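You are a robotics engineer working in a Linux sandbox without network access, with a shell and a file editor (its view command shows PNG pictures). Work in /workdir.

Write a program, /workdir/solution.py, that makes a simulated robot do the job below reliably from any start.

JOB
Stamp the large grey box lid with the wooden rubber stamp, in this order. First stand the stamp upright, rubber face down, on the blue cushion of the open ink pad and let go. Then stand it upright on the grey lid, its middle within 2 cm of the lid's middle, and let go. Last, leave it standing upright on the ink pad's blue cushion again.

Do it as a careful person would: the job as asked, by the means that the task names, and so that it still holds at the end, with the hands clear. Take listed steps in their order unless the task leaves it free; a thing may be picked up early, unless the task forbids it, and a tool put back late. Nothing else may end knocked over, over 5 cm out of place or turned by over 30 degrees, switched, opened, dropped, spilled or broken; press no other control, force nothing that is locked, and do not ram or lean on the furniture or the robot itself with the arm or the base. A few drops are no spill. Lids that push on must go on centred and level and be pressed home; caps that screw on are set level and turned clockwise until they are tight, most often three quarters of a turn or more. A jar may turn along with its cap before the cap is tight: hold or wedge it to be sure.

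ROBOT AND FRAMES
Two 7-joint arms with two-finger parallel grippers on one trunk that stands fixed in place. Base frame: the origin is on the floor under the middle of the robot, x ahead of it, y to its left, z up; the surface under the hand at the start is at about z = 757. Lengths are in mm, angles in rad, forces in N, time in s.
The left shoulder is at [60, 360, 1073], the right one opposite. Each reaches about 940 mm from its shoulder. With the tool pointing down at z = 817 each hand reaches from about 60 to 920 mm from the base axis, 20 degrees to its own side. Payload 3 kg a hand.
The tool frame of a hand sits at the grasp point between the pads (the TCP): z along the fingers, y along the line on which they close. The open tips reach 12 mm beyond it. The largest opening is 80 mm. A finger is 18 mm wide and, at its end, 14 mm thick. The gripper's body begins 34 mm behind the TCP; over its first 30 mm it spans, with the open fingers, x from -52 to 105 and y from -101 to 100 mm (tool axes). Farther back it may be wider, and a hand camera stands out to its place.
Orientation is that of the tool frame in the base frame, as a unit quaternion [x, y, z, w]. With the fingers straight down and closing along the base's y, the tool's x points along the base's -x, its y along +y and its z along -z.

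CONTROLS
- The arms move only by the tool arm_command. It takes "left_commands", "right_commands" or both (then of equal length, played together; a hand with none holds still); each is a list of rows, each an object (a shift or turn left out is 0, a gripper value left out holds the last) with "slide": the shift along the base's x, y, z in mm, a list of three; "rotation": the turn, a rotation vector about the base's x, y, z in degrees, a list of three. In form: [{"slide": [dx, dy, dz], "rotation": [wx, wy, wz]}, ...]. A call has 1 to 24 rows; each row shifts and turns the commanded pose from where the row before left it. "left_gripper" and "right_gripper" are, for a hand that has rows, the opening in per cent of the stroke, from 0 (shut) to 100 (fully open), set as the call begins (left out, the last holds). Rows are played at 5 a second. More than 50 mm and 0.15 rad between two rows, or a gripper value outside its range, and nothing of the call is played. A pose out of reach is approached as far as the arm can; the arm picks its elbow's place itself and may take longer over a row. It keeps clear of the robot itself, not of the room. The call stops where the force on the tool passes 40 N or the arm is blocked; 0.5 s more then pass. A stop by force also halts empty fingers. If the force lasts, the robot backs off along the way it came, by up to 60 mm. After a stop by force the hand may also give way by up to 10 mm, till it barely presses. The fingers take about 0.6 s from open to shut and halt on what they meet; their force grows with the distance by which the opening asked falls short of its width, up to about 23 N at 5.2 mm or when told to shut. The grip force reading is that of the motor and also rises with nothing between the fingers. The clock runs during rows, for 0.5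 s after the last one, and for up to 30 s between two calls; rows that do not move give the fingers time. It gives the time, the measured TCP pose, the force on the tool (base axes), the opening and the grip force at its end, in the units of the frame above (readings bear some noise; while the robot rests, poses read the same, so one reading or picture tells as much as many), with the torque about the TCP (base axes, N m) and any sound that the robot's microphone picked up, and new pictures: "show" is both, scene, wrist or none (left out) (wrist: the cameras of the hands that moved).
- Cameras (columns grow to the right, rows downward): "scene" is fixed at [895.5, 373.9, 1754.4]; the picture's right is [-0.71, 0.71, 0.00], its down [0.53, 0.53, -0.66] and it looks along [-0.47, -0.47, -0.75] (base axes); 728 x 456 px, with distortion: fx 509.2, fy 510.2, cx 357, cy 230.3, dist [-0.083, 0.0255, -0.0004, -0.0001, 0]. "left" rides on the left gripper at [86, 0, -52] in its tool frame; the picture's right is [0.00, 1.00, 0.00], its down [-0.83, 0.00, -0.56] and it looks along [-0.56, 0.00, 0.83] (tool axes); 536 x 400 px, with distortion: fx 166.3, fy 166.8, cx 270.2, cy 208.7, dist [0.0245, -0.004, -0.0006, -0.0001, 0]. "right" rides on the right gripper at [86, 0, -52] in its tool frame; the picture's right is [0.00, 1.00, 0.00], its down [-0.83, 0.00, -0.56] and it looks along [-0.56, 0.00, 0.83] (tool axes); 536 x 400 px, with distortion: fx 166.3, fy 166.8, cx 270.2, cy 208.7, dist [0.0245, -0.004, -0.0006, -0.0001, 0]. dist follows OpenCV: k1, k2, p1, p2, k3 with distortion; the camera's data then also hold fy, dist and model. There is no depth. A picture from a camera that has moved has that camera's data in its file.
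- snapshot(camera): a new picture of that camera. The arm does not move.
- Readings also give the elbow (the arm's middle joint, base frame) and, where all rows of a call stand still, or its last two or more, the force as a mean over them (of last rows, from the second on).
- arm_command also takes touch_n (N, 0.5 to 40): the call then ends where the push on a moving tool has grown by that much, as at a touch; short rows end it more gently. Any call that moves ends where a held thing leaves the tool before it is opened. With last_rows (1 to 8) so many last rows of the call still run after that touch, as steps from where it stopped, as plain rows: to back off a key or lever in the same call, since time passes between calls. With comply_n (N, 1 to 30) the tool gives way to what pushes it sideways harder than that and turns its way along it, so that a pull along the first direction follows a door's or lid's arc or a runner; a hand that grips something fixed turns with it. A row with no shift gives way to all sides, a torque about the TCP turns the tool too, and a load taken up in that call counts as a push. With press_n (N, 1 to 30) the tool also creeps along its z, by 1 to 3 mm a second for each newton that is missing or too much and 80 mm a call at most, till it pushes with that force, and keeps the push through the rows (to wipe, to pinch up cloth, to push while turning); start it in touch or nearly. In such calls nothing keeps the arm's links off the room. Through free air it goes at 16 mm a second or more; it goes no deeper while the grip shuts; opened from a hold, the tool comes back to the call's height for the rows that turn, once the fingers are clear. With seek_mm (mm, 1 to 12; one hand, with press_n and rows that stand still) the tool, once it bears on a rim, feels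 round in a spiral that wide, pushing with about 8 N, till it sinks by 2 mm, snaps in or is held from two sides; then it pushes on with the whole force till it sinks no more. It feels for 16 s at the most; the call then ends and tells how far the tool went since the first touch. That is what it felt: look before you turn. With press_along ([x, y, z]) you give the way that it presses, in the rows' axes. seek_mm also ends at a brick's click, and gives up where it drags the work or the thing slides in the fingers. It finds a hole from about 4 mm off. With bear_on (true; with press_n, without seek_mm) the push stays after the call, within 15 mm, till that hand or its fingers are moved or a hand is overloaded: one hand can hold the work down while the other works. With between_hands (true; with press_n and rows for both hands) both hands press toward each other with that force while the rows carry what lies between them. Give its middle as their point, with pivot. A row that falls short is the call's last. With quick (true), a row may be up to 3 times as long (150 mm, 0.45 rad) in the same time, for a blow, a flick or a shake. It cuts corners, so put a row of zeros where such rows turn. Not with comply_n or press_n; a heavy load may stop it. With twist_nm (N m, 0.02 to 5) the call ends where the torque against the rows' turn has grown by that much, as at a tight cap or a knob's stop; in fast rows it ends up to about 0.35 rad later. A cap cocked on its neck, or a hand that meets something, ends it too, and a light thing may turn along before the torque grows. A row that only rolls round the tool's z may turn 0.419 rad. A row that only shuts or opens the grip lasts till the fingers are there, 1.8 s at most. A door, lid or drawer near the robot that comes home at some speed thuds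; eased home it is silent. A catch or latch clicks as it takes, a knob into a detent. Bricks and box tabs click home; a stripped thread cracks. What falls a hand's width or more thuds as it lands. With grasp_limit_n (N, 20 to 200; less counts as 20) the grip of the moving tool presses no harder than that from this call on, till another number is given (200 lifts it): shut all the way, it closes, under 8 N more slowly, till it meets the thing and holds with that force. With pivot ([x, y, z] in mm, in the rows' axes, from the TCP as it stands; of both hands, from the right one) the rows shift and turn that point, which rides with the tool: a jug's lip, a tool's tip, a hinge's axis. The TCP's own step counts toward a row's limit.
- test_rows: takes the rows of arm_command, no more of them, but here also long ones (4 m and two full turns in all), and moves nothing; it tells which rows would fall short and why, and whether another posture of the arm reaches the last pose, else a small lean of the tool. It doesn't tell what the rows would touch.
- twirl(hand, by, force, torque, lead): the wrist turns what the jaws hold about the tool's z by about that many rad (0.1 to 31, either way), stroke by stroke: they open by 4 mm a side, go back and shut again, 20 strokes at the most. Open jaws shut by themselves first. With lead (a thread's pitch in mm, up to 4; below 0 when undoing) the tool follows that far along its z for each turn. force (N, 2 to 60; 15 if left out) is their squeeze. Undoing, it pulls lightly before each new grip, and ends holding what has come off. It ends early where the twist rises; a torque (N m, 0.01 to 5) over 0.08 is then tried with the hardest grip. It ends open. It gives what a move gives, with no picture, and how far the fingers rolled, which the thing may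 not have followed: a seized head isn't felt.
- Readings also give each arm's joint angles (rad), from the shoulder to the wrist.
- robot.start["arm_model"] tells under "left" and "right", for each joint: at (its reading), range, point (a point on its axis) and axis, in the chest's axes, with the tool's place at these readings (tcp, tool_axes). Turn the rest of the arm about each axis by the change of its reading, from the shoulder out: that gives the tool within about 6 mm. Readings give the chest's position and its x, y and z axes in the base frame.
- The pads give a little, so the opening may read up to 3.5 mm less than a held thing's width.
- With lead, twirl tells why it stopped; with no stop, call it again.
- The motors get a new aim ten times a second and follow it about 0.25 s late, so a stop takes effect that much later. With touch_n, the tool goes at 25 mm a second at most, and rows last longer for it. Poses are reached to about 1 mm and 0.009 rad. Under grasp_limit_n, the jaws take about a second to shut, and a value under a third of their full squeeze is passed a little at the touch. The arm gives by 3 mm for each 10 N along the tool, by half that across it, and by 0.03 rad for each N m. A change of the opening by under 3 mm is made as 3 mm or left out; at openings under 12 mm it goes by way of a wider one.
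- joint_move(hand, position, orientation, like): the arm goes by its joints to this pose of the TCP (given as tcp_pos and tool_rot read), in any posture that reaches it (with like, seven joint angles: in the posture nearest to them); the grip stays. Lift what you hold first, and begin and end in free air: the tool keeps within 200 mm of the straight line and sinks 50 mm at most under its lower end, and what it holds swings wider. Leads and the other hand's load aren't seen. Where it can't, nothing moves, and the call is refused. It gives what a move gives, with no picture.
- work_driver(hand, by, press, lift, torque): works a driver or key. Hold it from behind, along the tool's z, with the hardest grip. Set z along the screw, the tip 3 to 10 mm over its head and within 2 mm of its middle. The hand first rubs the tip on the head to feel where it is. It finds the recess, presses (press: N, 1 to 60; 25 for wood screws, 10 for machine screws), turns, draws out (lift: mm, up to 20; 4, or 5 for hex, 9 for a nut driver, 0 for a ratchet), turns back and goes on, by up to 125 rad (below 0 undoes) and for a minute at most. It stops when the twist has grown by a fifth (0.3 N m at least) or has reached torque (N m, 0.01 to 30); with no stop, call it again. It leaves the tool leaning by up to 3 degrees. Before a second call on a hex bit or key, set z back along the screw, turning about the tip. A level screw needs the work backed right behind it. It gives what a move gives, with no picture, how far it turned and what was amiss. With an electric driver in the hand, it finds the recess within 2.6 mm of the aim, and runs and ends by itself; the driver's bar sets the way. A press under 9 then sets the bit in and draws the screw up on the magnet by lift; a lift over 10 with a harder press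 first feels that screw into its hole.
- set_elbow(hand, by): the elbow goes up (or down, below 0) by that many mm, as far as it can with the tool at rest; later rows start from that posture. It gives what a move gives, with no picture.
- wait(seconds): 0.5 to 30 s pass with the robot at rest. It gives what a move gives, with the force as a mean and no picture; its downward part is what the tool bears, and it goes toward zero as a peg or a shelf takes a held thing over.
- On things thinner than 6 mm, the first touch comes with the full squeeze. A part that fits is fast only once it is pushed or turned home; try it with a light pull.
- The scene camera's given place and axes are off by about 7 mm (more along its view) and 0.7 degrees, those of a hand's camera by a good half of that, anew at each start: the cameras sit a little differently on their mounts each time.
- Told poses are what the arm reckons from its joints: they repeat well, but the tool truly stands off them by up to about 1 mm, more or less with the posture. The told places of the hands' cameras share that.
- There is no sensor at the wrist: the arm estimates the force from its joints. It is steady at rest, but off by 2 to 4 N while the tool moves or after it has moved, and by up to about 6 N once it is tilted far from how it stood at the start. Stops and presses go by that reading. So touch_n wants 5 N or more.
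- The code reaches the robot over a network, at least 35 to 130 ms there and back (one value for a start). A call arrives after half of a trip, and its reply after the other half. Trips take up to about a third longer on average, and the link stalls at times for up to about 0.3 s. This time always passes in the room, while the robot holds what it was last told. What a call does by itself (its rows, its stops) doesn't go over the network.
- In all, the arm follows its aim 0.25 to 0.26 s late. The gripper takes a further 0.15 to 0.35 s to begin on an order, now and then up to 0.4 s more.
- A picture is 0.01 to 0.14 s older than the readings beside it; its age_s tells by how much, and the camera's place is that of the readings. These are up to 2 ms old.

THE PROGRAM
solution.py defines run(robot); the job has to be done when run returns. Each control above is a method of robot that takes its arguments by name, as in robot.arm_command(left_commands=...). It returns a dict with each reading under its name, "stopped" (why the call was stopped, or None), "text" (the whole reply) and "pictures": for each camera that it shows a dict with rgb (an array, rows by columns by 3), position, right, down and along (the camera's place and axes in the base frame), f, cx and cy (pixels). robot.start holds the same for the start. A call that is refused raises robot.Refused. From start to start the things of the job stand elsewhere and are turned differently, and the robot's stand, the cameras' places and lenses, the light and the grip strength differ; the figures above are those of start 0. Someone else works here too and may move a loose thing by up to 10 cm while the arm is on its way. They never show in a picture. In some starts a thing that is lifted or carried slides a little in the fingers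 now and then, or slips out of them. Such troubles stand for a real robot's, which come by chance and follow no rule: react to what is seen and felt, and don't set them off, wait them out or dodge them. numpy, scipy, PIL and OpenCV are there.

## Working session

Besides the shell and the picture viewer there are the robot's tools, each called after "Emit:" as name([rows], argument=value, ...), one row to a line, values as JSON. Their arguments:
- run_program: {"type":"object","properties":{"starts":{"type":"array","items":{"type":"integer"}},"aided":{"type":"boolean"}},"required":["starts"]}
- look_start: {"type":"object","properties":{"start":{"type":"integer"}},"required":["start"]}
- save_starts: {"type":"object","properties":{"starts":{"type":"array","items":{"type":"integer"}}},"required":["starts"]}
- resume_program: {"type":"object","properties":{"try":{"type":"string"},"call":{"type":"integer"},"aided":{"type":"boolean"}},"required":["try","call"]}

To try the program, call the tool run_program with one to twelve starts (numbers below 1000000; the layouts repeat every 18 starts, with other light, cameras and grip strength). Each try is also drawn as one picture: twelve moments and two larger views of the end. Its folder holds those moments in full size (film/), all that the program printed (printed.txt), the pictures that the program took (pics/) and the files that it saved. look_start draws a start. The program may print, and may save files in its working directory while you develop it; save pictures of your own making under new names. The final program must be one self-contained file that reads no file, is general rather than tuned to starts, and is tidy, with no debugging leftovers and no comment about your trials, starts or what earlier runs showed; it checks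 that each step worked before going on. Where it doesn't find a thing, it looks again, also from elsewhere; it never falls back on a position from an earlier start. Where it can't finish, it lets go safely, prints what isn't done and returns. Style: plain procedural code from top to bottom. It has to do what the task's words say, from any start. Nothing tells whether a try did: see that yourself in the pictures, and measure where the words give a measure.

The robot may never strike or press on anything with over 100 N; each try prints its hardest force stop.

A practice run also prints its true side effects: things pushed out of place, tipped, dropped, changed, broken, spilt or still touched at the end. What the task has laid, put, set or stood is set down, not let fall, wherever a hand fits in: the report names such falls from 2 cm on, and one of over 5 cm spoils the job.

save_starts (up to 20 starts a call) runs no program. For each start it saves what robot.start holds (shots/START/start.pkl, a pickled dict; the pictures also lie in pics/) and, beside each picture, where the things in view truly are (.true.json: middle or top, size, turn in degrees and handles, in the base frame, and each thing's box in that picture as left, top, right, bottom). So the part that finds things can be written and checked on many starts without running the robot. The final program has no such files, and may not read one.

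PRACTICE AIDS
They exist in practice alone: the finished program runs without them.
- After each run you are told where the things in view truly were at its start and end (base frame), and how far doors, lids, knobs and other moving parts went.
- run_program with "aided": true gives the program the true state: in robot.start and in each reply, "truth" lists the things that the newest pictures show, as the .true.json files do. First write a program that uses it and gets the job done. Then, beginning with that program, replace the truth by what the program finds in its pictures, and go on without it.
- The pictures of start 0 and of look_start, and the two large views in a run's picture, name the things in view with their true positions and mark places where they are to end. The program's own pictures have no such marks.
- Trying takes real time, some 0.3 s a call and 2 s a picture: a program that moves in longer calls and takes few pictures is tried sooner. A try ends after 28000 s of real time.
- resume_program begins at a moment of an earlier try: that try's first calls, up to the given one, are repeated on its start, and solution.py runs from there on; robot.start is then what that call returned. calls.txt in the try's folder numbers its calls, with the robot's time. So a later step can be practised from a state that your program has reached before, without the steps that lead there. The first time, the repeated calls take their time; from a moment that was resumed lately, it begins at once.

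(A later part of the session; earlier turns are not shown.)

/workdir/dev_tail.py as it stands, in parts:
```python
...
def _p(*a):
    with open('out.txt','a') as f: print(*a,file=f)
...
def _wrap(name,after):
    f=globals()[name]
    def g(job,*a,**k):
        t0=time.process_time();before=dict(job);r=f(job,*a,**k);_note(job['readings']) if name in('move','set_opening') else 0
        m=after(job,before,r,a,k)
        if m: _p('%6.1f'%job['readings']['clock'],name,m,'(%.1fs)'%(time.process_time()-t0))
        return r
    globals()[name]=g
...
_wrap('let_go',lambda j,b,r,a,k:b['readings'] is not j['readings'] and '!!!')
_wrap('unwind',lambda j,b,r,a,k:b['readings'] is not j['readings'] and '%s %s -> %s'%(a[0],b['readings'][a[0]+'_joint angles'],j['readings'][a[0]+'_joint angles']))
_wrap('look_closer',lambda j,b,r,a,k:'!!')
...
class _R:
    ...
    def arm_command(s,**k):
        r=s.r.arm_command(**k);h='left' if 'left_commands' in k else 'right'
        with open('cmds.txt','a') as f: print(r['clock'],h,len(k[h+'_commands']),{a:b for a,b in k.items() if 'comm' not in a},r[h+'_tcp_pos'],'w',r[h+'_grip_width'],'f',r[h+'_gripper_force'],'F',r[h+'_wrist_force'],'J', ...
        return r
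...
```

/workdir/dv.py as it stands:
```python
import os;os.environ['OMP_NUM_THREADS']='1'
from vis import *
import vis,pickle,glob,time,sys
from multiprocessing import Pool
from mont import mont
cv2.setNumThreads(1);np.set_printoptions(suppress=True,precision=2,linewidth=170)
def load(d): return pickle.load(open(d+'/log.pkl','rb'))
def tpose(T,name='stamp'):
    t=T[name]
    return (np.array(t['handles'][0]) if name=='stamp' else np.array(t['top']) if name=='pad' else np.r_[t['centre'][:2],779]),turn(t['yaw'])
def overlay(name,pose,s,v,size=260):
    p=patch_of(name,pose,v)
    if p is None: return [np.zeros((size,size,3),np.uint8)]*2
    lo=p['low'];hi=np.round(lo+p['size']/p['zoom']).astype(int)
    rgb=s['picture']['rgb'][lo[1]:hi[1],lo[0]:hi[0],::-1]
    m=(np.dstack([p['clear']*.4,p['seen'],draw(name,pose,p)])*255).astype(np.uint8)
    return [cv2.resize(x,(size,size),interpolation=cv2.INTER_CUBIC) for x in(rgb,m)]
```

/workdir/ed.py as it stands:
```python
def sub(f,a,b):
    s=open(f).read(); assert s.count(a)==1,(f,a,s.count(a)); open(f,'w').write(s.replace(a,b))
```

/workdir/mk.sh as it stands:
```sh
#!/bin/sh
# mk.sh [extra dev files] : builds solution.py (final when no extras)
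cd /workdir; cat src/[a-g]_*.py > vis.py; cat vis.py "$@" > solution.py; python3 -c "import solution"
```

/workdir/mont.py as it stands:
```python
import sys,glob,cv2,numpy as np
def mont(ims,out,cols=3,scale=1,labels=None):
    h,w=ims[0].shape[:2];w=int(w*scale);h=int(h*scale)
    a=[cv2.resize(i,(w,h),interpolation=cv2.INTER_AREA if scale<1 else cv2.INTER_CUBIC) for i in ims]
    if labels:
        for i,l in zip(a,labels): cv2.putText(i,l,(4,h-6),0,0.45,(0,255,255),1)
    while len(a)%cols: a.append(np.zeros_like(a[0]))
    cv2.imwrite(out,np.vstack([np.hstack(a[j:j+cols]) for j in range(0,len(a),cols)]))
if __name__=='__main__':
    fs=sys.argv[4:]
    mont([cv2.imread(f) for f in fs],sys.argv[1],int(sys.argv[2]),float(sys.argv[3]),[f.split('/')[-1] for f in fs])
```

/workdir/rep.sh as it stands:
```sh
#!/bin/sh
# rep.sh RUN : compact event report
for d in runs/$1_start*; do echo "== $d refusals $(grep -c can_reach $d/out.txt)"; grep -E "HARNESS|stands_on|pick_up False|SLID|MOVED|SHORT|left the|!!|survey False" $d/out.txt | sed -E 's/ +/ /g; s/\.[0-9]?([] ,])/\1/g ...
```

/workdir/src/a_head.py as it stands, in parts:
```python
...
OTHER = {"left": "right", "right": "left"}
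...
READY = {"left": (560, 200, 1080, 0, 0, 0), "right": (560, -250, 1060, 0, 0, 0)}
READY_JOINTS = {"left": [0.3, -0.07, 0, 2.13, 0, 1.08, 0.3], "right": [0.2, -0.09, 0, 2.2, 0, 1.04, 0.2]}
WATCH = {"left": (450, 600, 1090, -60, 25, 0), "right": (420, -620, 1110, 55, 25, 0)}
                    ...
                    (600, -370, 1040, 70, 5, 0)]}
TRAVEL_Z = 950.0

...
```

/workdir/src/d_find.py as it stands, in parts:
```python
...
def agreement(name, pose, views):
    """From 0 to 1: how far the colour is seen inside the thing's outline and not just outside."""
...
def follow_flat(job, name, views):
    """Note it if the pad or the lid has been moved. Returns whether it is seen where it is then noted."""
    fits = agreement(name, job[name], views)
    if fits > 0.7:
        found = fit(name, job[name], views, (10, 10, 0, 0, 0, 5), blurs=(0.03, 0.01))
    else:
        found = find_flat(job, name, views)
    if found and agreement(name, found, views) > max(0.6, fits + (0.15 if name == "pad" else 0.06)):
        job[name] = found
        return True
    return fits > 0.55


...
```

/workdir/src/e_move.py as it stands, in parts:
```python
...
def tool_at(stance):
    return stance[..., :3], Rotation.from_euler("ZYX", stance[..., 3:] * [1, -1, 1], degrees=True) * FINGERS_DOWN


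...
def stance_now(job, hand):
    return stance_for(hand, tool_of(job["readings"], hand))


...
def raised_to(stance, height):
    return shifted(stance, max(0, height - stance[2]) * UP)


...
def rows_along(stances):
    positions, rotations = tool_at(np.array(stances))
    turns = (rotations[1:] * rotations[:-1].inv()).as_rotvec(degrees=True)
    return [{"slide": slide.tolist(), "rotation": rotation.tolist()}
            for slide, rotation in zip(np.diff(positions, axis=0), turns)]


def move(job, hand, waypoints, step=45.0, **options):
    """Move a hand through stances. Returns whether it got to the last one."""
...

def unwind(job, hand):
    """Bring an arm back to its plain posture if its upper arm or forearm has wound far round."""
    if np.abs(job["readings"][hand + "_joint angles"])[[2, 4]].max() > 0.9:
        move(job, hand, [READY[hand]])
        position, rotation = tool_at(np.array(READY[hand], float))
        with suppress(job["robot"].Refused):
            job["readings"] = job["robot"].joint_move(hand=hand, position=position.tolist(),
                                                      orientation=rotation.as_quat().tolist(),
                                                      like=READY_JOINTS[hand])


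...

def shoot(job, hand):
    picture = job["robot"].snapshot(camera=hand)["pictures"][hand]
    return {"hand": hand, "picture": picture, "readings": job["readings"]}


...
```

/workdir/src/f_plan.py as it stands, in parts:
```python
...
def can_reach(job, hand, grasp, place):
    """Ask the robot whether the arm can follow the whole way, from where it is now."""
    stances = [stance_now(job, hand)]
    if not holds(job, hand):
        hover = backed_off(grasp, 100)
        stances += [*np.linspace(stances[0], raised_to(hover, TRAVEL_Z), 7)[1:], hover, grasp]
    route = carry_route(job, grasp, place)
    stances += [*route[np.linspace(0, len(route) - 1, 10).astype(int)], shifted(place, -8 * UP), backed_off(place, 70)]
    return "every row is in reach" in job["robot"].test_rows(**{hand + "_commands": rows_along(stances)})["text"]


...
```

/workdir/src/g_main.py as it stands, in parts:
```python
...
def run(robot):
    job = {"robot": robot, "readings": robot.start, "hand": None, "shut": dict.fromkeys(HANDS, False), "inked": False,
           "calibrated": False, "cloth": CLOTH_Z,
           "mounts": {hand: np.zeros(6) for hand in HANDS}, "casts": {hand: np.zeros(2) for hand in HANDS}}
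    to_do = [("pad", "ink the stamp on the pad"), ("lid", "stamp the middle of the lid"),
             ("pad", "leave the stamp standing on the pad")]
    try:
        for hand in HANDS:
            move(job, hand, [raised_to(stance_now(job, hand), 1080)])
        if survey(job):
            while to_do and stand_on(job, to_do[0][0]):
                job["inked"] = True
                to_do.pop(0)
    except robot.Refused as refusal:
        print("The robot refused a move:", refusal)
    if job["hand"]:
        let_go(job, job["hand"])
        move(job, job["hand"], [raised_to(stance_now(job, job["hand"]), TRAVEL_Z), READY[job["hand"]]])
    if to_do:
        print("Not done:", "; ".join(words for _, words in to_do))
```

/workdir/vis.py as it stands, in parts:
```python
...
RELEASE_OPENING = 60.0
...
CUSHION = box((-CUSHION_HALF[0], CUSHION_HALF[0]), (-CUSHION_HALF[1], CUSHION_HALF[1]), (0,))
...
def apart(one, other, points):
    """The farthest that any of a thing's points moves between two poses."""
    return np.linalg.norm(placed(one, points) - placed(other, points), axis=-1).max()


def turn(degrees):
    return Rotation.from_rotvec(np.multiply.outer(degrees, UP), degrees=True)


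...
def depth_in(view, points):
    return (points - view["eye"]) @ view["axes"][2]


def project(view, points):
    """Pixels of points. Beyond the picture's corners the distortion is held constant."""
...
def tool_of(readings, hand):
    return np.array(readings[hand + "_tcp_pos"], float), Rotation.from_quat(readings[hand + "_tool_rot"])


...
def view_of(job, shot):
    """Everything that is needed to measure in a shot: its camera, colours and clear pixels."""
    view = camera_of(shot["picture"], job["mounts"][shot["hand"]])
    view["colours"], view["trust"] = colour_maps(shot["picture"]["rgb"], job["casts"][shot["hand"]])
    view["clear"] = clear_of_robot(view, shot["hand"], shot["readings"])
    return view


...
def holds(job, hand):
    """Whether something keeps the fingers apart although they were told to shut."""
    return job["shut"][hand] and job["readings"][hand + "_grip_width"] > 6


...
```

```bash
cd /workdir && ./rep.sh 014 | grep -v "HARNESS"
```

```text
== runs/014_start0 refusals 0
 63 stands_on pad False [ 488 -431 781] y-113 t92 TRUE [487, -431, 782] y-115 t83 
 81 follow_load SLID [ 512 -385 845] y-154 t40 -> [ 514 -385 846] y-154 t37 TRUE [513, -384, 845] y-154 t31 w29 
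 93 look_closer !! 
 99 stands_on pad True [ 535 -353 835] y170 t0 TRUE [535, -350, 835] y170 t0 
 127 stands_on lid False [615 19 794] y-157 t89 TRUE [616, 20, 795] y-157 t89 
 144 pick_up False w60 f0 [637 56 794] y-167 t111 TRUE [639, 66, 795] y-157 t89 
 146 stands_on lid False [658 102 794] y-157 t89 TRUE [657, 104, 795] y-157 t89 
 174 look_closer !! 
 180 stands_on lid True [559 117 840] y-67 t0 TRUE [559, 116, 840] y-67 t0 
 204 move right at [581 4 818 215 -44 -0] wanted [585 -12 809 230 -58 -0 ] F[-2, 0, -0] SHORT 
 208 stands_on pad False [565 12 794] y56 t108 TRUE [565, 15, 795] y146 t89 
 220 pick_up False w60 f0 [560 7 805] y-122 t64 TRUE [565, 15, 795] y146 t89 
 222 stands_on pad False [566 14 794] y146 t89 TRUE [565, 15, 795] y146 t89 
 242 follow_load SLID [565 14 814] y146 t89 -> [562 10 812] y144 t87 TRUE [565, 15, 815] y146 t89 w29 
 248 follow_load SLID [ 543 -240 833] y166 t26 -> [ 543 -241 835] y165 t27 TRUE [544, -236, 830] y166 t27 w29 
 258 stands_on pad True [ 534 -338 835] y174 t0 TRUE [535, -337, 835] y175 t0 
== runs/014_start1 refusals 0
 59 stands_on pad False [ 526 -171 788] y50 t77 TRUE [526, -172, 791] y51 t73 
 84 follow_load SLID [ 526 -170 818] y51 t73 -> [ 525 -167 818] y45 t68 TRUE [527, -171, 817] y50 t73 w28 
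 92 follow_load SLID [ 487 -186 852] y130 t19 -> [ 485 -188 854] y129 t19 TRUE [490, -186, 849] y140 t24 w28 
 95 follow_load SLID [ 480 -188 850] y155 t5 -> [ 481 -182 844] y155 t1 TRUE [483, -185, 844] y167 t10 w28 
 103 stands_on pad False [ 480 -177 835] y179 t0 TRUE [481, -179, 835] y177 t0 
 134 stands_on pad True [ 477 -185 835] y163 t0 TRUE [478, -188, 835] y161 t0 
 164 stands_on lid False [ 481 -133 791 ] y-140 t92 TRUE [480, -132, 775] y36 t102 
 182 pick_up False w60 f0 [ 481 -132 789] y-140 t93 TRUE [480, -132, 775] y36 t102 
 185 stands_on lid False [ 480 -132 775] y39 t108 TRUE [480, -132, 775] y36 t102 
 185 plan_to_rest !! True 
 195 pick_up False w30 f0 [ 481 -132 775] y35 t104 TRUE [480, -133, 775] y36 t102 
 198 stands_on lid False [ 480 -132 775] y35 t104 TRUE [480, -133, 775] y36 t102 
 198 plan_to_rest !! True 
 215 plan_to_rest !! True 
 230 stands_on lid False [ 638 -193 775] y38 t89 TRUE [638, -193, 776] y38 t89 
 256 follow_load SLID [585 25 853 ] y99 t13 -> [586 27 853] y105 t12 TRUE [585, 26, 854] y99 t13 w28 
 263 look_closer !! 
 269 stands_on lid True [575 59 840] y114 t0 TRUE [575, 58, 840] y113 t0 
 295 stands_on pad False [483 -66 801] y129 t63 TRUE [483, -67, 800] y128 t63 
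 310 pick_up False w59 f0 [481 -66 815] y127 t63 TRUE [483, -67, 800] y128 t63 
 313 stands_on pad False [483 -65 799] y129 t66 TRUE [483, -67, 800] y128 t63 
 339 stands_on pad True [ 477 -185 835] y165 t0 TRUE [478, -186, 835] y165 t0 
== runs/014_start12 refusals 2
 54 move right at [ 625 -133 801 90 10 -21] wanted [ 642 -137 787 153 -43 0 ] F[3, 3, 4] SHORT 
 58 move right at [ 598 -146 956 90 11 -22 ] wanted [ 599 -145 990 90 11 -21] F[1, 1, -1] SHORT 
 58 stands_on pad False [615 -93 775] y11 t89 TRUE [616, -93, 776] y11 t89 
 63 move right at [ 596 -149 958 87 11 -22] wanted [ 560 -250 1060 0 0 0] F[2, 2, -2] SHORT 
 76 pick_up False w60 f0 [616 -92 775] y11 t89 TRUE [695, -84, 776] y11 t89 
 79 stands_on pad False [695 -83 775] y10 t89 TRUE [695, -84, 776] y11 t89 
 115 look_closer !! 
 121 stands_on pad True [ 683 -300 835] y-161 t0 TRUE [683, -300, 835] y-161 t0 
 158 stands_on lid False [673 99 794] y-143 t108 TRUE [672, 100, 795] y-53 t91 
 171 pick_up False w60 f0 [701 118 836 ] y74 t62 TRUE [672, 100, 795] y-53 t91 
 174 stands_on lid False [673 100 799] y-53 t89 TRUE [672, 100, 795] y-53 t91 
 209 look_closer !! 
 215 stands_on lid True [604 159 840] y-99 t0 TRUE [603, 160, 840] y-99 t0 
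 256 stands_on pad False [ 589 -268 783 ] y122 t88 TRUE [591, -267, 776] y122 t94 
 275 pick_up False w60 f0 [ 587 -269 781] y122 t89 TRUE [592, -267, 776] y122 t94 
 278 stands_on pad False [ 589 -268 782] y122 t88 TRUE [592, -267, 776] y122 t94 
 288 pick_up False w60 f0 [ 588 -269 783] y122 t88 TRUE [592, -267, 776] y122 t94 
 291 stands_on pad False [ 590 -268 782] y122 t88 TRUE [592, -267, 776] y122 t94 
 311 follow_load SLID [ 641 -288 843] y165 t41 -> [ 641 -290 847 ] y167 t39 TRUE [641, -289, 838] y166 t44 w30 
 323 stands_on pad True [ 683 -300 835] y-162 t0 TRUE [683, -300, 835] y-161 t0 
== runs/014_start14 refusals 90
 57 stands_on pad False [ 585 -175 775] y-90 t89 TRUE [583, -174, 776] y-89 t89 
 81 follow_load SLID [ 581 -254 832] y-97 t51 -> [ 579 -253 834] y-99 t51 TRUE [581, -254, 834] y-97 t51 w27 
 92 stands_on pad True [ 584 -365 834] y-106 t0 TRUE [586, -365, 835] y-107 t0 
 94 move right at [ 640 -374 995 -13 -57 1] wanted [ 420 -620 1110 55 25 0] F[1, 3, -3] SHORT 
 101 move right at [ 641 -373 995 -14 -56 1] wanted [ 560 -250 1060 0 0 0] F[-1, 5, -1] SHORT 
 108 move right at [ 657 -386 888 -16 -53 -0] wanted [ 623 -376 864 -16 -54 0 ] F[0, 4, -2] SHORT 
 108 pick_up False w40 f0 [ 583 -364 834] y-108 t0 TRUE [586, -365, 835] y-107 t0 
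 109 move right at [ 666 -388 896 -16 -54 0] wanted [ 711 -401 930 -16 -53 -0] F[-1, 4, -2] SHORT 
 110 move right at [ 667 -389 898 -16 -53 0] wanted [ 711 -401 990 -16 -53 -0] F[-0, 5, -2] SHORT 
 130 stands_on lid False [ 615 -213 774] y-46 t108 TRUE [615, -213, 776] y-135 t89 
 144 pick_up False w39 f0 [ 620 -219 774] y21 t117 TRUE [615, -213, 776] y-135 t89 
 147 stands_on lid False [ 615 -214 775] y-137 t89 TRUE [615, -213, 776] y-135 t89 
 172 move left at [ 670 472 1090 -75 10 -0] wanted [ 670 472 1090 -75 10 0 ] F[3, -2, -1] the held thing left the tool; t 
 174 look_closer !! 
 181 stands_on lid False [604 77 794] y-78 t89 TRUE [603, 77, 795] y-78 t89 
 198 move right at [632 83 824 -11 3 -0] wanted [632 82 824 -10 3 -0] F[-0, -0, 0] the held thing left the tool; t 
 201 stands_on lid False [606 79 794] y-98 t89 TRUE [606, 80, 795] y-98 t89 
 238 stands_on lid True [672 94 839] y-32 t0 TRUE [671, 94, 840] y-32 t0 
 262 stands_on pad False [ 574 -160 775] y119 t89 TRUE [577, -160, 776] y119 t89 
 289 follow_load SLID [ 576 -230 816] y103 t58 -> [ 573 -230 817] y103 t57 TRUE [577, -230, 817] y102 t58 w28 
 301 stands_on pad True [ 585 -364 834] y73 t0 TRUE [587, -364, 835] y73 t0 
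== runs/014_start16 refusals 5
 58 stands_on pad False [ 807 -121 775] y-32 t108 TRUE [807, -122, 776] y60 t89 
 77 pick_up False w59 f0 [ 802 -118 775] y-32 t108 TRUE [807, -122, 776] y60 t89 
 79 stands_on pad False [ 808 -122 775] y59 t89 TRUE [807, -122, 776] y60 t89 
 102 move right at [ 738 -171 803 -28 8 0] wanted [ 708 -187 808 -27 1 -0] F[0, -0, -0] the held thing left the tool; t 
 104 stands_on pad False [ 731 -157 775] y78 t89 TRUE [731, -158, 776] y79 t89 
 121 follow_load SLID [ 622 -219 818] y76 t56 -> [ 612 -215 819] y74 t55 TRUE [614, -217, 819] y75 t58 w21 
 131 stands_on pad True [ 448 -326 835] y71 t0 TRUE [449, -327, 835] y71 t0 
 155 stands_on lid False [ 447 -351 789] y161 t95 TRUE [447, -354, 790] y-19 t90 
 171 follow_load SLID [ 490 -226 807] y-178 t69 -> [ 490 -229 808] y-174 t68 TRUE [490, -230, 810] y2 t68 w25 
 187 stands_on lid True [613 185 840] y-114 t0 TRUE [613, 186, 840] y66 t0 
 218 move left at [599 119 807 -22 -42 0] wanted [642 102 858 -22 -42 0] F[-2, -0, -2] SHORT 
 219 move left at [600 121 812 -22 -42 0] wanted [642 102 990 -22 -42 0] F[-0, -2, -3] SHORT 
 219 stands_on pad False [609 112 794] y63 t89 TRUE [607, 113, 795] y63 t89 
 242 move left at [556 -0 827 -25 -14 0] wanted [555 -3 828 -24 -13 0] F[0, -0, -3] the held thing left the tool; t 
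 244 stands_on pad False [602 39 794] y72 t89 TRUE [600, 41, 795] y71 t89 
 260 move left at [553 -75 839 -18 0 0 ] wanted [552 -75 838 -18 0 0] F[-0, -1, 0] the held thing left the tool; t 
 262 stands_on pad False [513 -43 821] y113 t0 TRUE [512, -44, 821] y113 t0 
 288 follow_flat MOVED pad [ 447 -326 774] y-109 t0 -> [ 445 -323 774] y-110 t0 TRUE [447, -327, 774] y-109 tNone 
 297 stands_on pad True [ 444 -323 835] y69 t0 TRUE [444, -324, 835] y70 t0 
== runs/014_start17 refusals 2
 67 stands_on pad False [ 864 -225 781 ] y110 t84 TRUE [865, -227, 780] y110 t85 
 93 follow_flat MOVED pad [ 796 -273 774] y-50 t0 -> [ 798 -281 774] y-52 t0 TRUE [799, -281, 774] y-52 tNone 
 110 look_closer !! 
 116 stands_on pad True [ 802 -278 835] y-54 t0 TRUE [802, -280, 835] y-53 t0 
 147 stands_on lid False [ 757 -105 775] y-15 t108 TRUE [759, -106, 776] y-15 t108 
 181 follow_flat MOVED pad [ 798 -281 774] y-52 t0 -> [ 797 -278 774] y-52 t0 TRUE [799, -281, 774] y-52 tNone 
 189 follow_load SLID [756 116 858] y-77 t34 -> [758 117 856] y-77 t32 TRUE [757, 118, 855] y-78 t34 w29 
 203 look_closer !! 
 209 stands_on lid True [769 222 840] y-25 t0 TRUE [767, 223, 840] y-25 t0 
 234 stands_on pad False [801 151 794] y-60 t89 TRUE [800, 150, 795] y-59 t89 
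 278 follow_flat MOVED pad [ 797 -278 774] y-52 t0 -> [ 794 -279 774] y-51 t0 TRUE [799, -281, 774] y-52 tNone 
 287 look_closer !! 
 294 stands_on pad True [ 794 -278 835] y129 t0 TRUE [794, -280, 835] y130 t0 
== runs/014_start4 refusals 9
 60 stands_on pad False [ 604 -289 775 ] y103 t108 TRUE [607, -292, 776] y103 t108 
 103 look_closer !! 
 103 follow_load SLID [ 464 -411 849] y20 t1 -> [ 467 -411 850] y21 t5 TRUE [465, -412, 852] y19 t2 w25 
 115 look_closer !! 
 121 move right at [ 403 -429 925 26 55 -8] wanted [ 401 -429 990 25 55 -8] F[-1, -2, 1] SHORT 
 121 stands_on pad True [ 463 -412 835] y18 t0 TRUE [462, -415, 835] y18 t0 
 151 stands_on lid False [543 162 794] y157 t89 TRUE [545, 160, 795] y157 t89 
 181 move left at [563 178 825 -92 -23 -0] wanted [564 179 825 -90 -21 -0] F[2, -1, -0] the held thing left the tool; t 
 184 stands_on lid False [555 155 794] y169 t89 TRUE [556, 157, 795] y170 t89 
 211 look_closer !! 
 213 move left at [603 201 831 -30 43 -0] wanted [602 201 816 -31 43 0] F[1, -1, 0] SHORT 
 219 stands_on lid True [606 201 840] y-122 t0 TRUE [605, 202, 840] y-121 t0 
 236 move right at [652 151 906 133 50 -0 ] wanted [653 151 897 133 50 0 ] F[0, 1, 1] SHORT 
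 236 pick_up False w43 f0 [606 201 840] y-122 t0 TRUE [605, 202, 840] y-121 t0 
 237 move right at [656 143 913 133 50 -0 ] wanted [689 112 951 133 50 -0 ] F[1, 1, 0] SHORT 
 238 move right at [659 138 922 133 50 -0] wanted [689 112 990 133 50 -0 ] F[2, 0, 0] SHORT 
 277 stands_on pad False [577 18 798] y-104 t93 TRUE [576, 19, 799] y-105 t89 
 285 pick_up False w40 f0 [577 18 798] y-105 t93 TRUE [636, 58, 795] y-76 t91 
 288 stands_on pad False [636 57 798] y-75 t89 TRUE [636, 58, 795] y-76 t91 
 305 follow_flat MOVED lid [604 200 779] y69 t0 -> [604 197 779] y71 t0 TRUE [603, 199, 772] y-110 t0 
 307 follow_flat MOVED lid [604 197 779] y71 t0 -> [610 200 779] y65 t0 TRUE [603, 199, 772] y-110 t0 
 307 follow_load SLID [ 548 -192 826] y-121 t43 -> [ 548 -194 826] y-118 t43 TRUE [550, -194, 824] y-120 t45 w28 
 316 look_closer !! 
 324 stands_on pad True [ 465 -414 835] y-164 t0 TRUE [464, -414, 835] y-163 t0 
== runs/014_start9 refusals 4
 63 stands_on pad False [ 634 -258 791] y-147 t73 TRUE [633, -257, 791] y-148 t73 
 102 look_closer !! 
 109 stands_on pad True [ 638 -227 835] y175 t0 TRUE [639, -230, 835] y175 t0 
 136 stands_on lid False [638 -81 801 ] y-123 t74 TRUE [638, -81, 799] y-122 t78 
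 164 stands_on lid True [673 66 840] y-178 t0 TRUE [673, 66, 840] y-178 t0 
 198 stands_on pad False [ 548 -191 779] y-65 t96 TRUE [552, -191, 775] y-67 t105 
 233 move right at [ 643 -217 809 72 -69 -1] wanted [ 642 -216 809 72 -69 -1] F[2, -1, -1] the held thing left the tool; t 
 236 stands_on pad False [ 639 -241 835] y-30 t1 TRUE [640, -242, 835] y-29 t0 
 261 stands_on pad True [ 639 -231 835] y-2 t0 TRUE [639, -232, 835] y-4 t0 
```

```bash
cd /workdir && grep -h "out of reach" runs/014_start14/cmds.txt runs/014_start12/cmds.txt runs/014_start16/cmds.txt runs/014_start4/cmds.txt | sed -E 's/ w .* J / J /; s/hand out of reach, approached as far as the arm can//' | cut -c1-250
cat > dev_x.py <<'E'

_sop=set_opening
def set_opening(job,hand,opening):
    if opening==RELEASE_OPENING and holds(job,hand):
        job['readings']=job['robot'].arm_command(**{hand+'_commands':[{}]*10},press_n=20)
    _sop(job,hand,opening)
E
./mk.sh dev_tail.py dev_x.py
```

```text
94.7 right 20 {} [640.9, -374.2, 995.0] J [-0.079, 1.363, -0.436, 0.119, 0.686, 2.648, 0.286] None | ['right : row 1 (row 1: joint 4 at its end (1 is at the shoulder); short by 6.0 mm and 0.035 rad)']
101.5 right 10 {} [641.2, -373.3, 995.1] J [-0.068, 1.368, -0.579, 0.113, 0.817, 2.649, 0.281] None | ['right : row 1 (row 1: joint 4 at its end (1 is at the shoulder); short by 16.0 mm and 0.105 rad)']
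108.7 right 3 {} [657.3, -386.2, 888.7] J [-0.068, 1.517, -0.754, 0.108, 0.934, 2.471, 0.227] None | ['right : row 1 (row 1: joint 4 at its end (1 is at the shoulder); short by 12.0 mm and 0.0 rad)']
109.7 right 3 {} [666.6, -388.9, 896.0] J [0.068, 1.384, -0.791, 0.424, 0.848, 2.396, 0.082] None | ['right : row 1 (row 1: the arm is stretched; short by 10.0 mm and 0.0 rad)']
110.5 right 3 {} [667.1, -389.2, 898.2] J [0.07, 1.375, -0.777, 0.433, 0.833, 2.393, 0.08] None | ['right : row 1 (row 1: the arm is stretched; short by 33.0 mm and 0.0 rad)']
51.2 right 24 {} [615.5, -130.6, 821.7] J [-2.641, -0.782, 2.822, 1.611, -2.389, -0.567, 2.063] None | ['right : row 11 (row 11: joint 3, 6, 7 at its end (1 is at the shoulder); short by 2.0 mm and 0.105 rad)']
58.6 right 3 {} [598.9, -146.2, 956.6] J [-2.583, -0.449, 2.855, 1.73, -2.822, -0.574, 1.698] None | ['right : row 3 (row 3: joint 3, 5, 6 at its end (1 is at the shoulder); short by 33.0 mm and 0.0 rad)']
63.2 right 16 {} [596.9, -149.1, 958.8] J [-2.546, -0.438, 2.819, 1.742, -2.833, -0.572, 1.751] None | ['right : row 1 (row 1: joint 3, 5, 6 at its end (1 is at the shoulder); short by 5.0 mm and 0.052 rad)']
218.3 left 3 {} [599.3, 119.9, 807.6] J [2.859, -1.672, -1.588, 1.145, -1.283, 2.164, 0.572] None | ['left : row 1 (row 1: joint 1 at its end (1 is at the shoulder); short by 22.0 mm and 0.0 rad)']
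219.2 left 5 {} [600.8, 121.0, 812.8] J [2.857, -1.684, -1.559, 1.141, -1.304, 2.185, 0.576] None | ['left : row 1 (row 1: joint 1, 2 at its end (1 is at the shoulder); short by 33.0 mm and 0.0 rad)']
121.9 right 3 {} [403.1, -429.7, 925.5] J [2.595, 0.421, -2.859, 3.032, 2.194, 0.661, -2.649] None | ['right : row 2 (row 2: joint 3, 4 at its end (1 is at the shoulder); short by 20.0 mm and 0.0 rad)']
213.7 left 10 {'touch_n': 6} [603.1, 201.0, 831.5] J [-0.356, 0.653, 0.574, 2.473, -0.047, -0.576, -0.492] None | ['left : row 5 (row 5: joint 6 at its end (1 is at the shoulder); short by 4.0 mm and 0.0 rad)']
236.8 right 2 {} [652.3, 151.2, 906.7] J [0.312, 1.443, 0.876, 0.445, -0.012, 1.546, -1.761] None | ['right : row 2 (row 2: the arm is stretched; short by 9.0 mm and 0.0 rad)']
237.6 right 3 {} [656.3, 143.2, 913.9] J [0.309, 1.438, 0.874, 0.428, -0.012, 1.573, -1.761] None | ['right : row 1 (row 1: the arm is stretched; short by 12.0 mm and 0.0 rad)']
238.5 right 2 {} [659.5, 138.2, 922.8] J [0.279, 1.407, 0.874, 0.478, -0.007, 1.562, -1.758] None | ['right : row 1 (row 1: the arm is stretched; short by 34.0 mm and 0.0 rad)']
```

Emit:
run_program(starts=[12], aided=true)

```text
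start 12: the program ran to its end; ended at 136 s after 119 calls; force stops 0; side effects: none; picture: runs/015_start12/film.png
truly, at the start (base frame, mm): rubber stamp middle [602.0, -127.0, 799.0], turned -90.0 degrees; ink pad top [684.0, -299.0, 774.0], turned 19.0 degrees; box lid middle [603.0, 162.0, 772.0], turned 24.0 degrees; ink pad middle [672.0, -265.0, 768.0], turned 19.0 degrees
truly, at the end (base frame, mm): rubber stamp middle [686.0, -299.0, 813.0], turned -162.0 degrees; ink pad top [684.0, -299.0, 774.0], turned 19.0 degrees; box lid middle [603.0, 162.0, 772.0], turned 24.0 degrees; ink pad middle [672.0, -265.0, 768.0], turned 19.0 degrees
```

```bash
cd /workdir && grep -B1 press_n runs/015_start12/cmds.txt | cut -c1-120; cat > t5.py <<'E'
from dv import *
L=load(sys.argv[1]);ims=[]
for e in L:
    c=np.r_[e['T']['lid']['centre'][:2],779.]
    if e['tag']=='carry' and e['hand']==e['job']['hand'] and np.linalg.norm(e['readings'][e['hand']+'_tcp_pos']-c)<200:
        v=view_of(e['job'],e);im=e['picture']['rgb'][...,::-1].copy();r=120*166/depth_in(v,c);c=project(v,c)
        im=cv2.warpAffine(im,np.array([[180/r,0,180-c[0]*180/r],[0,180/r,180-c[1]*180/r]]),(360,360),flags=cv2.INTER_CUBIC)
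        cv2.putText(im,'%.0f'%e['readings']['clock'],(2,14),0,.5,(0,255,255));ims.append(im)
cv2.imwrite('pics/t5.png',np.hstack(ims))
E
python3 t5.py runs/015_start12
```

```text
60.3 right 11 {'touch_n': 6} [684.2, -298.9, 822.5] w 27.1 f 28.1 F [3.3, 2.7, 1.4] J [0.258, 0.599, -0.166, 1.915, 0.15
62.9 right 10 {'press_n': 20} [687.1, -298.9, 817.8] w 24.1 f 28.3 F [4.3, 2.9, 15.6] J [0.251, 0.613, -0.159, 1.906, 0.
--
93.2 right 9 {'touch_n': 6} [602.4, 161.0, 826.5] w 26.4 f 27.3 F [1.2, -0.8, 2.7] J [0.749, 0.941, 0.023, 1.258, -0.016
95.8 right 10 {'press_n': 20} [604.1, 162.5, 823.4] w 24.4 f 27.3 F [2.8, 2.5, 17.8] J [0.75, 0.955, 0.019, 1.243, -0.01
--
126.4 right 11 {'touch_n': 6} [684.0, -299.6, 821.8] w 27.1 f 28.2 F [1.9, 1.8, 1.9] J [0.164, 0.592, -0.07, 1.918, 0.05
129.0 right 10 {'press_n': 20} [686.4, -299.4, 817.8] w 24.4 f 28.3 F [2.3, 1.6, 15.9] J [0.162, 0.604, -0.066, 1.913, 0
```

View /workdir/pics/t5.png

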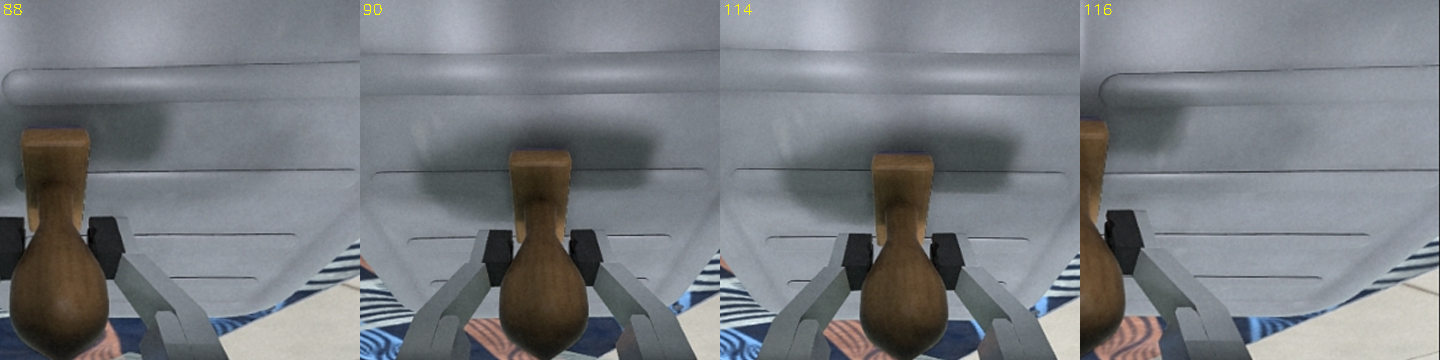

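```bash
cd /workdir && python3 - <<'E'
from ed import sub
s=open('src/e_move.py').read()
a=s.index('def unwind(');b=s.index('def shoot(')
s=s[:a]+'''def wound_up(job, hand):
    """Whether the upper arm or the forearm has turned far round about itself."""
    return np.abs(job["readings"][hand + "_joint angles"])[[2, 4]].max() > 0.9


def get_ready(job, hand):
    """Bring an empty hand to its ready stance; by the joints if the arm is wound up or caught at a joint's end."""
    arrived = move(job, hand, [READY[hand]])
    if (wound_up(job, hand) or not arrived) and stance_now(job, hand)[2] > FREE_AIR_Z:
        position, rotation = tool_at(np.array(READY[hand], float))
        with suppress(job["robot"].Refused):
            job["readings"] = job["robot"].joint_move(
                hand=hand, position=position.tolist(), orientation=rotation.as_quat().tolist(), like=READY_JOINTS[hand])


def call_hand(job, hand):
    """Bring a hand over the table, after sending the other one aside to watch."""
    if job["hand"] != hand:
        get_ready(job, OTHER[hand])
        move(job, OTHER[hand], [WATCH[OTHER[hand]]])
    if job["hand"] != hand or (wound_up(job, hand) and not holds(job, hand)):
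        get_ready(job, hand)
    job["hand"] = hand


'''+s[b:]
open('src/e_move.py','w').write(s)
sub('src/e_move.py','''            move(job, hand, [READY[hand]])
        job["hand"] = None''','''            get_ready(job, hand)
        job["hand"] = None''')
sub('src/a_head.py','TRAVEL_Z = 950.0','FREE_AIR_Z, TRAVEL_Z = 885.0, 950.0')
sub('src/f_plan.py','''    return "every row is in reach" in job["robot"].test_rows(**{hand + "_commands": rows_along(stances)})["text"]
''','''    with suppress(job["robot"].Refused):
        return "every row is in reach" in job["robot"].test_rows(**{hand + "_commands": rows_along(stances)})["text"]
    return False
''')
sub('src/g_main.py','''        move(job, job["hand"], [raised_to(stance_now(job, job["hand"]), TRAVEL_Z), READY[job["hand"]]])
''','''        move(job, job["hand"], [raised_to(stance_now(job, job["hand"]), TRAVEL_Z)])
        get_ready(job, job["hand"])
''')
sub('src/d_find.py','''    if found and agreement(name, found, views) > max(0.6, fits + (0.15 if name == "pad" else 0.06)):
        job[name] = found
        return True
''','''    gain, distance = (0.15, 5) if name == "pad" else (0.06, 12)
    if found and agreement(name, found, views) > max(0.6, fits + gain):
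        if apart(found, job[name], CUSHION) > distance:
            job[name] = found
        return True
''')
sub('dev_tail.py',"_wrap('unwind',lambda j,b,r,a,k:b['readings'] is not j['readings'] and","_wrap('get_ready',lambda j,b,r,a,k:wound_up(b,a[0]) and")
E
cat > dev_mv.py <<'E'

# dev harness: falsify the believed place of a thing, as if it had been moved
_H={}
def _g(job): return _H.setdefault('g',np.random.default_rng(int(abs(sum(job['robot'].start['pictures']['scene']['position']))*10)))
def _fake(job,name):
    g=_g(job);d=turn(g.uniform(0,360)).apply([g.uniform(20,100),0,0]);job[name]=(job[name][0]+d,turn(g.uniform(-25,25))*job[name][1]);_p('       HARNESS',name,d)
_so=stand_on
def stand_on(job,target):
    _fake(job,target)
    if _g(job).random()<.5: _fake(job,'stamp')
    return _so(job,target)
E
./mk.sh dev_tail.py dev_mv.py
```

```text
(no output)
```

Emit:
run_program(starts=[24,25,27,28,29,30,33,53], aided=true)

```text
start 24: the program ran to its end; ended at 153 s after 132 calls; force stops 0; side effects: none; picture: runs/016_start24/film.png
truly, at the start (base frame, mm): rubber stamp middle [904.0, -358.0, 799.0], turned -90.0 degrees; ink pad top [642.0, -248.0, 774.0], turned 110.0 degrees; box lid middle [758.0, 216.0, 772.0], turned -98.0 degrees; ink pad middle [608.0, -260.0, 768.0], turned 110.0 degrees
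truly, at the end (base frame, mm): rubber stamp middle [643.0, -247.0, 813.0], turned -71.0 degrees; ink pad top [642.0, -248.0, 774.0], turned 110.0 degrees; box lid middle [758.0, 216.0, 772.0], turned -98.0 degrees; lollipop gift pack middle [522.0, -858.0, 900.0], turned -5.0 degrees; lollipop gift pack middle [522.0, -855.0, 860.0], turned -180.0 degrees; lollipop gift pack middle [522.0, -851.0, 820.0], turned -10.0 degrees; lollipop gift pack middle [522.0, -850.0, 780.0], turned 180.0 degrees; lollipop gift pack middle [792.0, -810.0, 980.0], turned 10.0 degrees

start 25: the program ran to its end; ended at 165 s after 155 calls; force stops 0; side effects: none; picture: runs/016_start25/film.png
truly, at the start (base frame, mm): rubber stamp middle [682.0, -210.0, 799.0], turned -90.0 degrees; ink pad top [542.0, -117.0, 774.0], turned 22.0 degrees; box lid middle [704.0, 261.0, 772.0], turned 76.0 degrees; ink pad middle [529.0, -83.0, 768.0], turned 22.0 degrees
truly, at the end (base frame, mm): rubber stamp middle [543.0, -117.0, 813.0], turned -158.0 degrees; ink pad top [542.0, -117.0, 774.0], turned 22.0 degrees; box lid middle [704.0, 261.0, 772.0], turned 76.0 degrees; lollipop gift pack middle [472.0, -808.0, 900.0], turned -5.0 degrees; lollipop gift pack middle [472.0, -805.0, 860.0], turned -180.0 degrees; lollipop gift pack middle [472.0, -801.0, 820.0], turned -10.0 degrees; lollipop gift pack middle [742.0, -760.0, 980.0], turned 10.0 degrees; lollipop gift pack middle [472.0, -800.0, 780.0], turned 180.0 degrees; lollipop gift pack middle [742.0, -765.0, 940.0], turned 178.0 degrees; lollipop gift pack middle [742.0, -774.0, 900.0], turned 5.0 degrees; ink pad middle [529.0, -83.0, 768.0], turned 22.0 degrees; lollipop gift pack middle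 [742.0, -777.0, 860.0], turned -170.0 degrees

start 27: the program ran to its end; ended at 135 s after 136 calls; force stops 0; side effects: none; picture: runs/016_start27/film.png
truly, at the start (base frame, mm): rubber stamp middle [734.0, -356.0, 799.0], turned -90.0 degrees; ink pad top [639.0, -232.0, 774.0], turned -5.0 degrees; box lid middle [673.0, 69.0, 772.0], turned -178.0 degrees; ink pad middle [642.0, -196.0, 768.0], turned -5.0 degrees
truly, at the end (base frame, mm): rubber stamp middle [638.0, -230.0, 813.0], turned -4.0 degrees; ink pad top [639.0, -232.0, 774.0], turned -5.0 degrees; box lid middle [673.0, 69.0, 772.0], turned -178.0 degrees; ink pad middle [642.0, -196.0, 768.0], turned -5.0 degrees

start 28: the program ran to its end; ended at 144 s after 128 calls; force stops 0; side effects: none; picture: runs/016_start28/film.png
truly, at the start (base frame, mm): rubber stamp middle [601.0, -262.0, 799.0], turned -90.0 degrees; ink pad top [513.0, -76.0, 774.0], turned -35.0 degrees; box lid middle [560.0, 241.0, 772.0], turned 177.0 degrees; ink pad middle [534.0, -46.0, 768.0], turned -35.0 degrees
truly, at the end (base frame, mm): rubber stamp middle [512.0, -76.0, 813.0], turned -35.0 degrees; ink pad top [513.0, -76.0, 774.0], turned -35.0 degrees; box lid middle [560.0, 241.0, 772.0], turned 177.0 degrees; lollipop gift pack middle [422.0, -808.0, 900.0], turned -5.0 degrees; lollipop gift pack middle [422.0, -805.0, 860.0], turned -180.0 degrees; lollipop gift pack middle [692.0, -760.0, 980.0], turned 10.0 degrees; lollipop gift pack middle [422.0, -801.0, 820.0], turned -10.0 degrees; lollipop gift pack middle [692.0, -765.0, 940.0], turned 178.0 degrees; lollipop gift pack middle [692.0, -774.0, 900.0], turned 5.0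 degrees; lollipop gift pack middle [422.0, -800.0, 780.0], turned 180.0 degrees; lollipop gift pack middle [692.0, -777.0, 860.0], turned -170.0 degrees; ink pad middle [534.0, -46.0, 768.0], turned -35.0 degrees; lollipop gift pack middle [684.0, -778.0, 820.0], turned 170.0 degrees

start 29: the program ran to its end; ended at 150 s after 151 calls; force stops 0; side effects: none; picture: runs/016_start29/film.png
truly, at the start (base frame, mm): rubber stamp middle [826.0, -205.0, 799.0], turned -90.0 degrees; ink pad top [543.0, -373.0, 774.0], turned -116.0 degrees; box lid middle [514.0, 247.0, 772.0], turned 101.0 degrees; ink pad middle [576.0, -389.0, 768.0], turned -116.0 degrees; wrapper scrap middle [950.0, -16.0, 760.0], its own corners [[943.0, -6.0, 760.0], [945.0, -28.0, 760.0], [956.0, -27.0, 760.0], [955.0, -5.0, 760.0]], 100% lying open; lollipop gift pack middle [692.0, -760.0, 980.0], turned 10.0 degrees
truly, at the end (base frame, mm): rubber stamp middle [543.0, -373.0, 813.0], turned -115.0 degrees; ink pad top [543.0, -373.0, 774.0], turned -116.0 degrees; box lid middle [514.0, 247.0, 772.0], turned 101.0 degrees; ink pad middle [576.0, -389.0, 768.0], turned -116.0 degrees

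start 30: the program ran to its end; ended at 147 s after 142 calls; force stops 0; side effects: none; picture: runs/016_start30/film.png
truly, at the start (base frame, mm): rubber stamp middle [602.0, -127.0, 799.0], turned -90.0 degrees; ink pad top [684.0, -299.0, 774.0], turned 19.0 degrees; box lid middle [603.0, 162.0, 772.0], turned 24.0 degrees; ink pad middle [672.0, -265.0, 768.0], turned 19.0 degrees
truly, at the end (base frame, mm): rubber stamp middle [682.0, -298.0, 813.0], turned -161.0 degrees; ink pad top [684.0, -299.0, 774.0], turned 19.0 degrees; box lid middle [603.0, 162.0, 772.0], turned 24.0 degrees; ink pad middle [672.0, -265.0, 768.0], turned 19.0 degrees; empty spare bag middle [477.0, 883.0, 757.0]

start 33: the program ran to its end; ended at 139 s after 124 calls; force stops 0; side effects: none; picture: runs/016_start33/film.png
truly, at the start (base frame, mm): rubber stamp middle [741.0, -312.0, 799.0], turned -90.0 degrees; ink pad top [689.0, -137.0, 774.0], turned -83.0 degrees; box lid middle [685.0, 219.0, 772.0], turned -112.0 degrees; ink pad middle [725.0, -133.0, 768.0], turned -83.0 degrees
truly, at the end (base frame, mm): rubber stamp middle [684.0, -111.0, 813.0], turned -88.0 degrees; ink pad top [683.0, -111.0, 774.0], turned -84.0 degrees; box lid middle [685.0, 219.0, 772.0], turned -112.0 degrees; lollipop gift pack middle [472.0, -858.0, 900.0], turned -5.0 degrees; lollipop gift pack middle [472.0, -855.0, 860.0], turned 180.0 degrees; lollipop gift pack middle [472.0, -851.0, 820.0], turned -10.0 degrees; lollipop gift pack middle [742.0, -810.0, 980.0], turned 10.0 degrees; lollipop gift pack middle [472.0, -850.0, 780.0], turned 180.0 degrees; lollipop gift pack middle [742.0, -815.0, 940.0], turned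 178.0 degrees; lollipop gift pack middle [742.0, -824.0, 900.0], turned 5.0 degrees

start 53: the program ran to its end; ended at 486 s after 379 calls; force stops 0; side effects: none; picture: runs/016_start53/film.png
truly, at the start (base frame, mm): rubber stamp middle [834.0, -92.0, 799.0], turned -90.0 degrees; ink pad top [797.0, -274.0, 774.0], turned -50.0 degrees; box lid middle [765.0, 224.0, 772.0], turned -73.0 degrees; ink pad middle [825.0, -251.0, 768.0], turned -50.0 degrees
truly, at the end (base frame, mm): rubber stamp middle [798.0, -271.0, 813.0], turned 129.0 degrees; ink pad top [799.0, -273.0, 774.0], turned -49.0 degrees; box lid middle [765.0, 224.0, 772.0], turned -73.0 degrees; ink pad middle [826.0, -249.0, 768.0], turned -49.0 degrees
```

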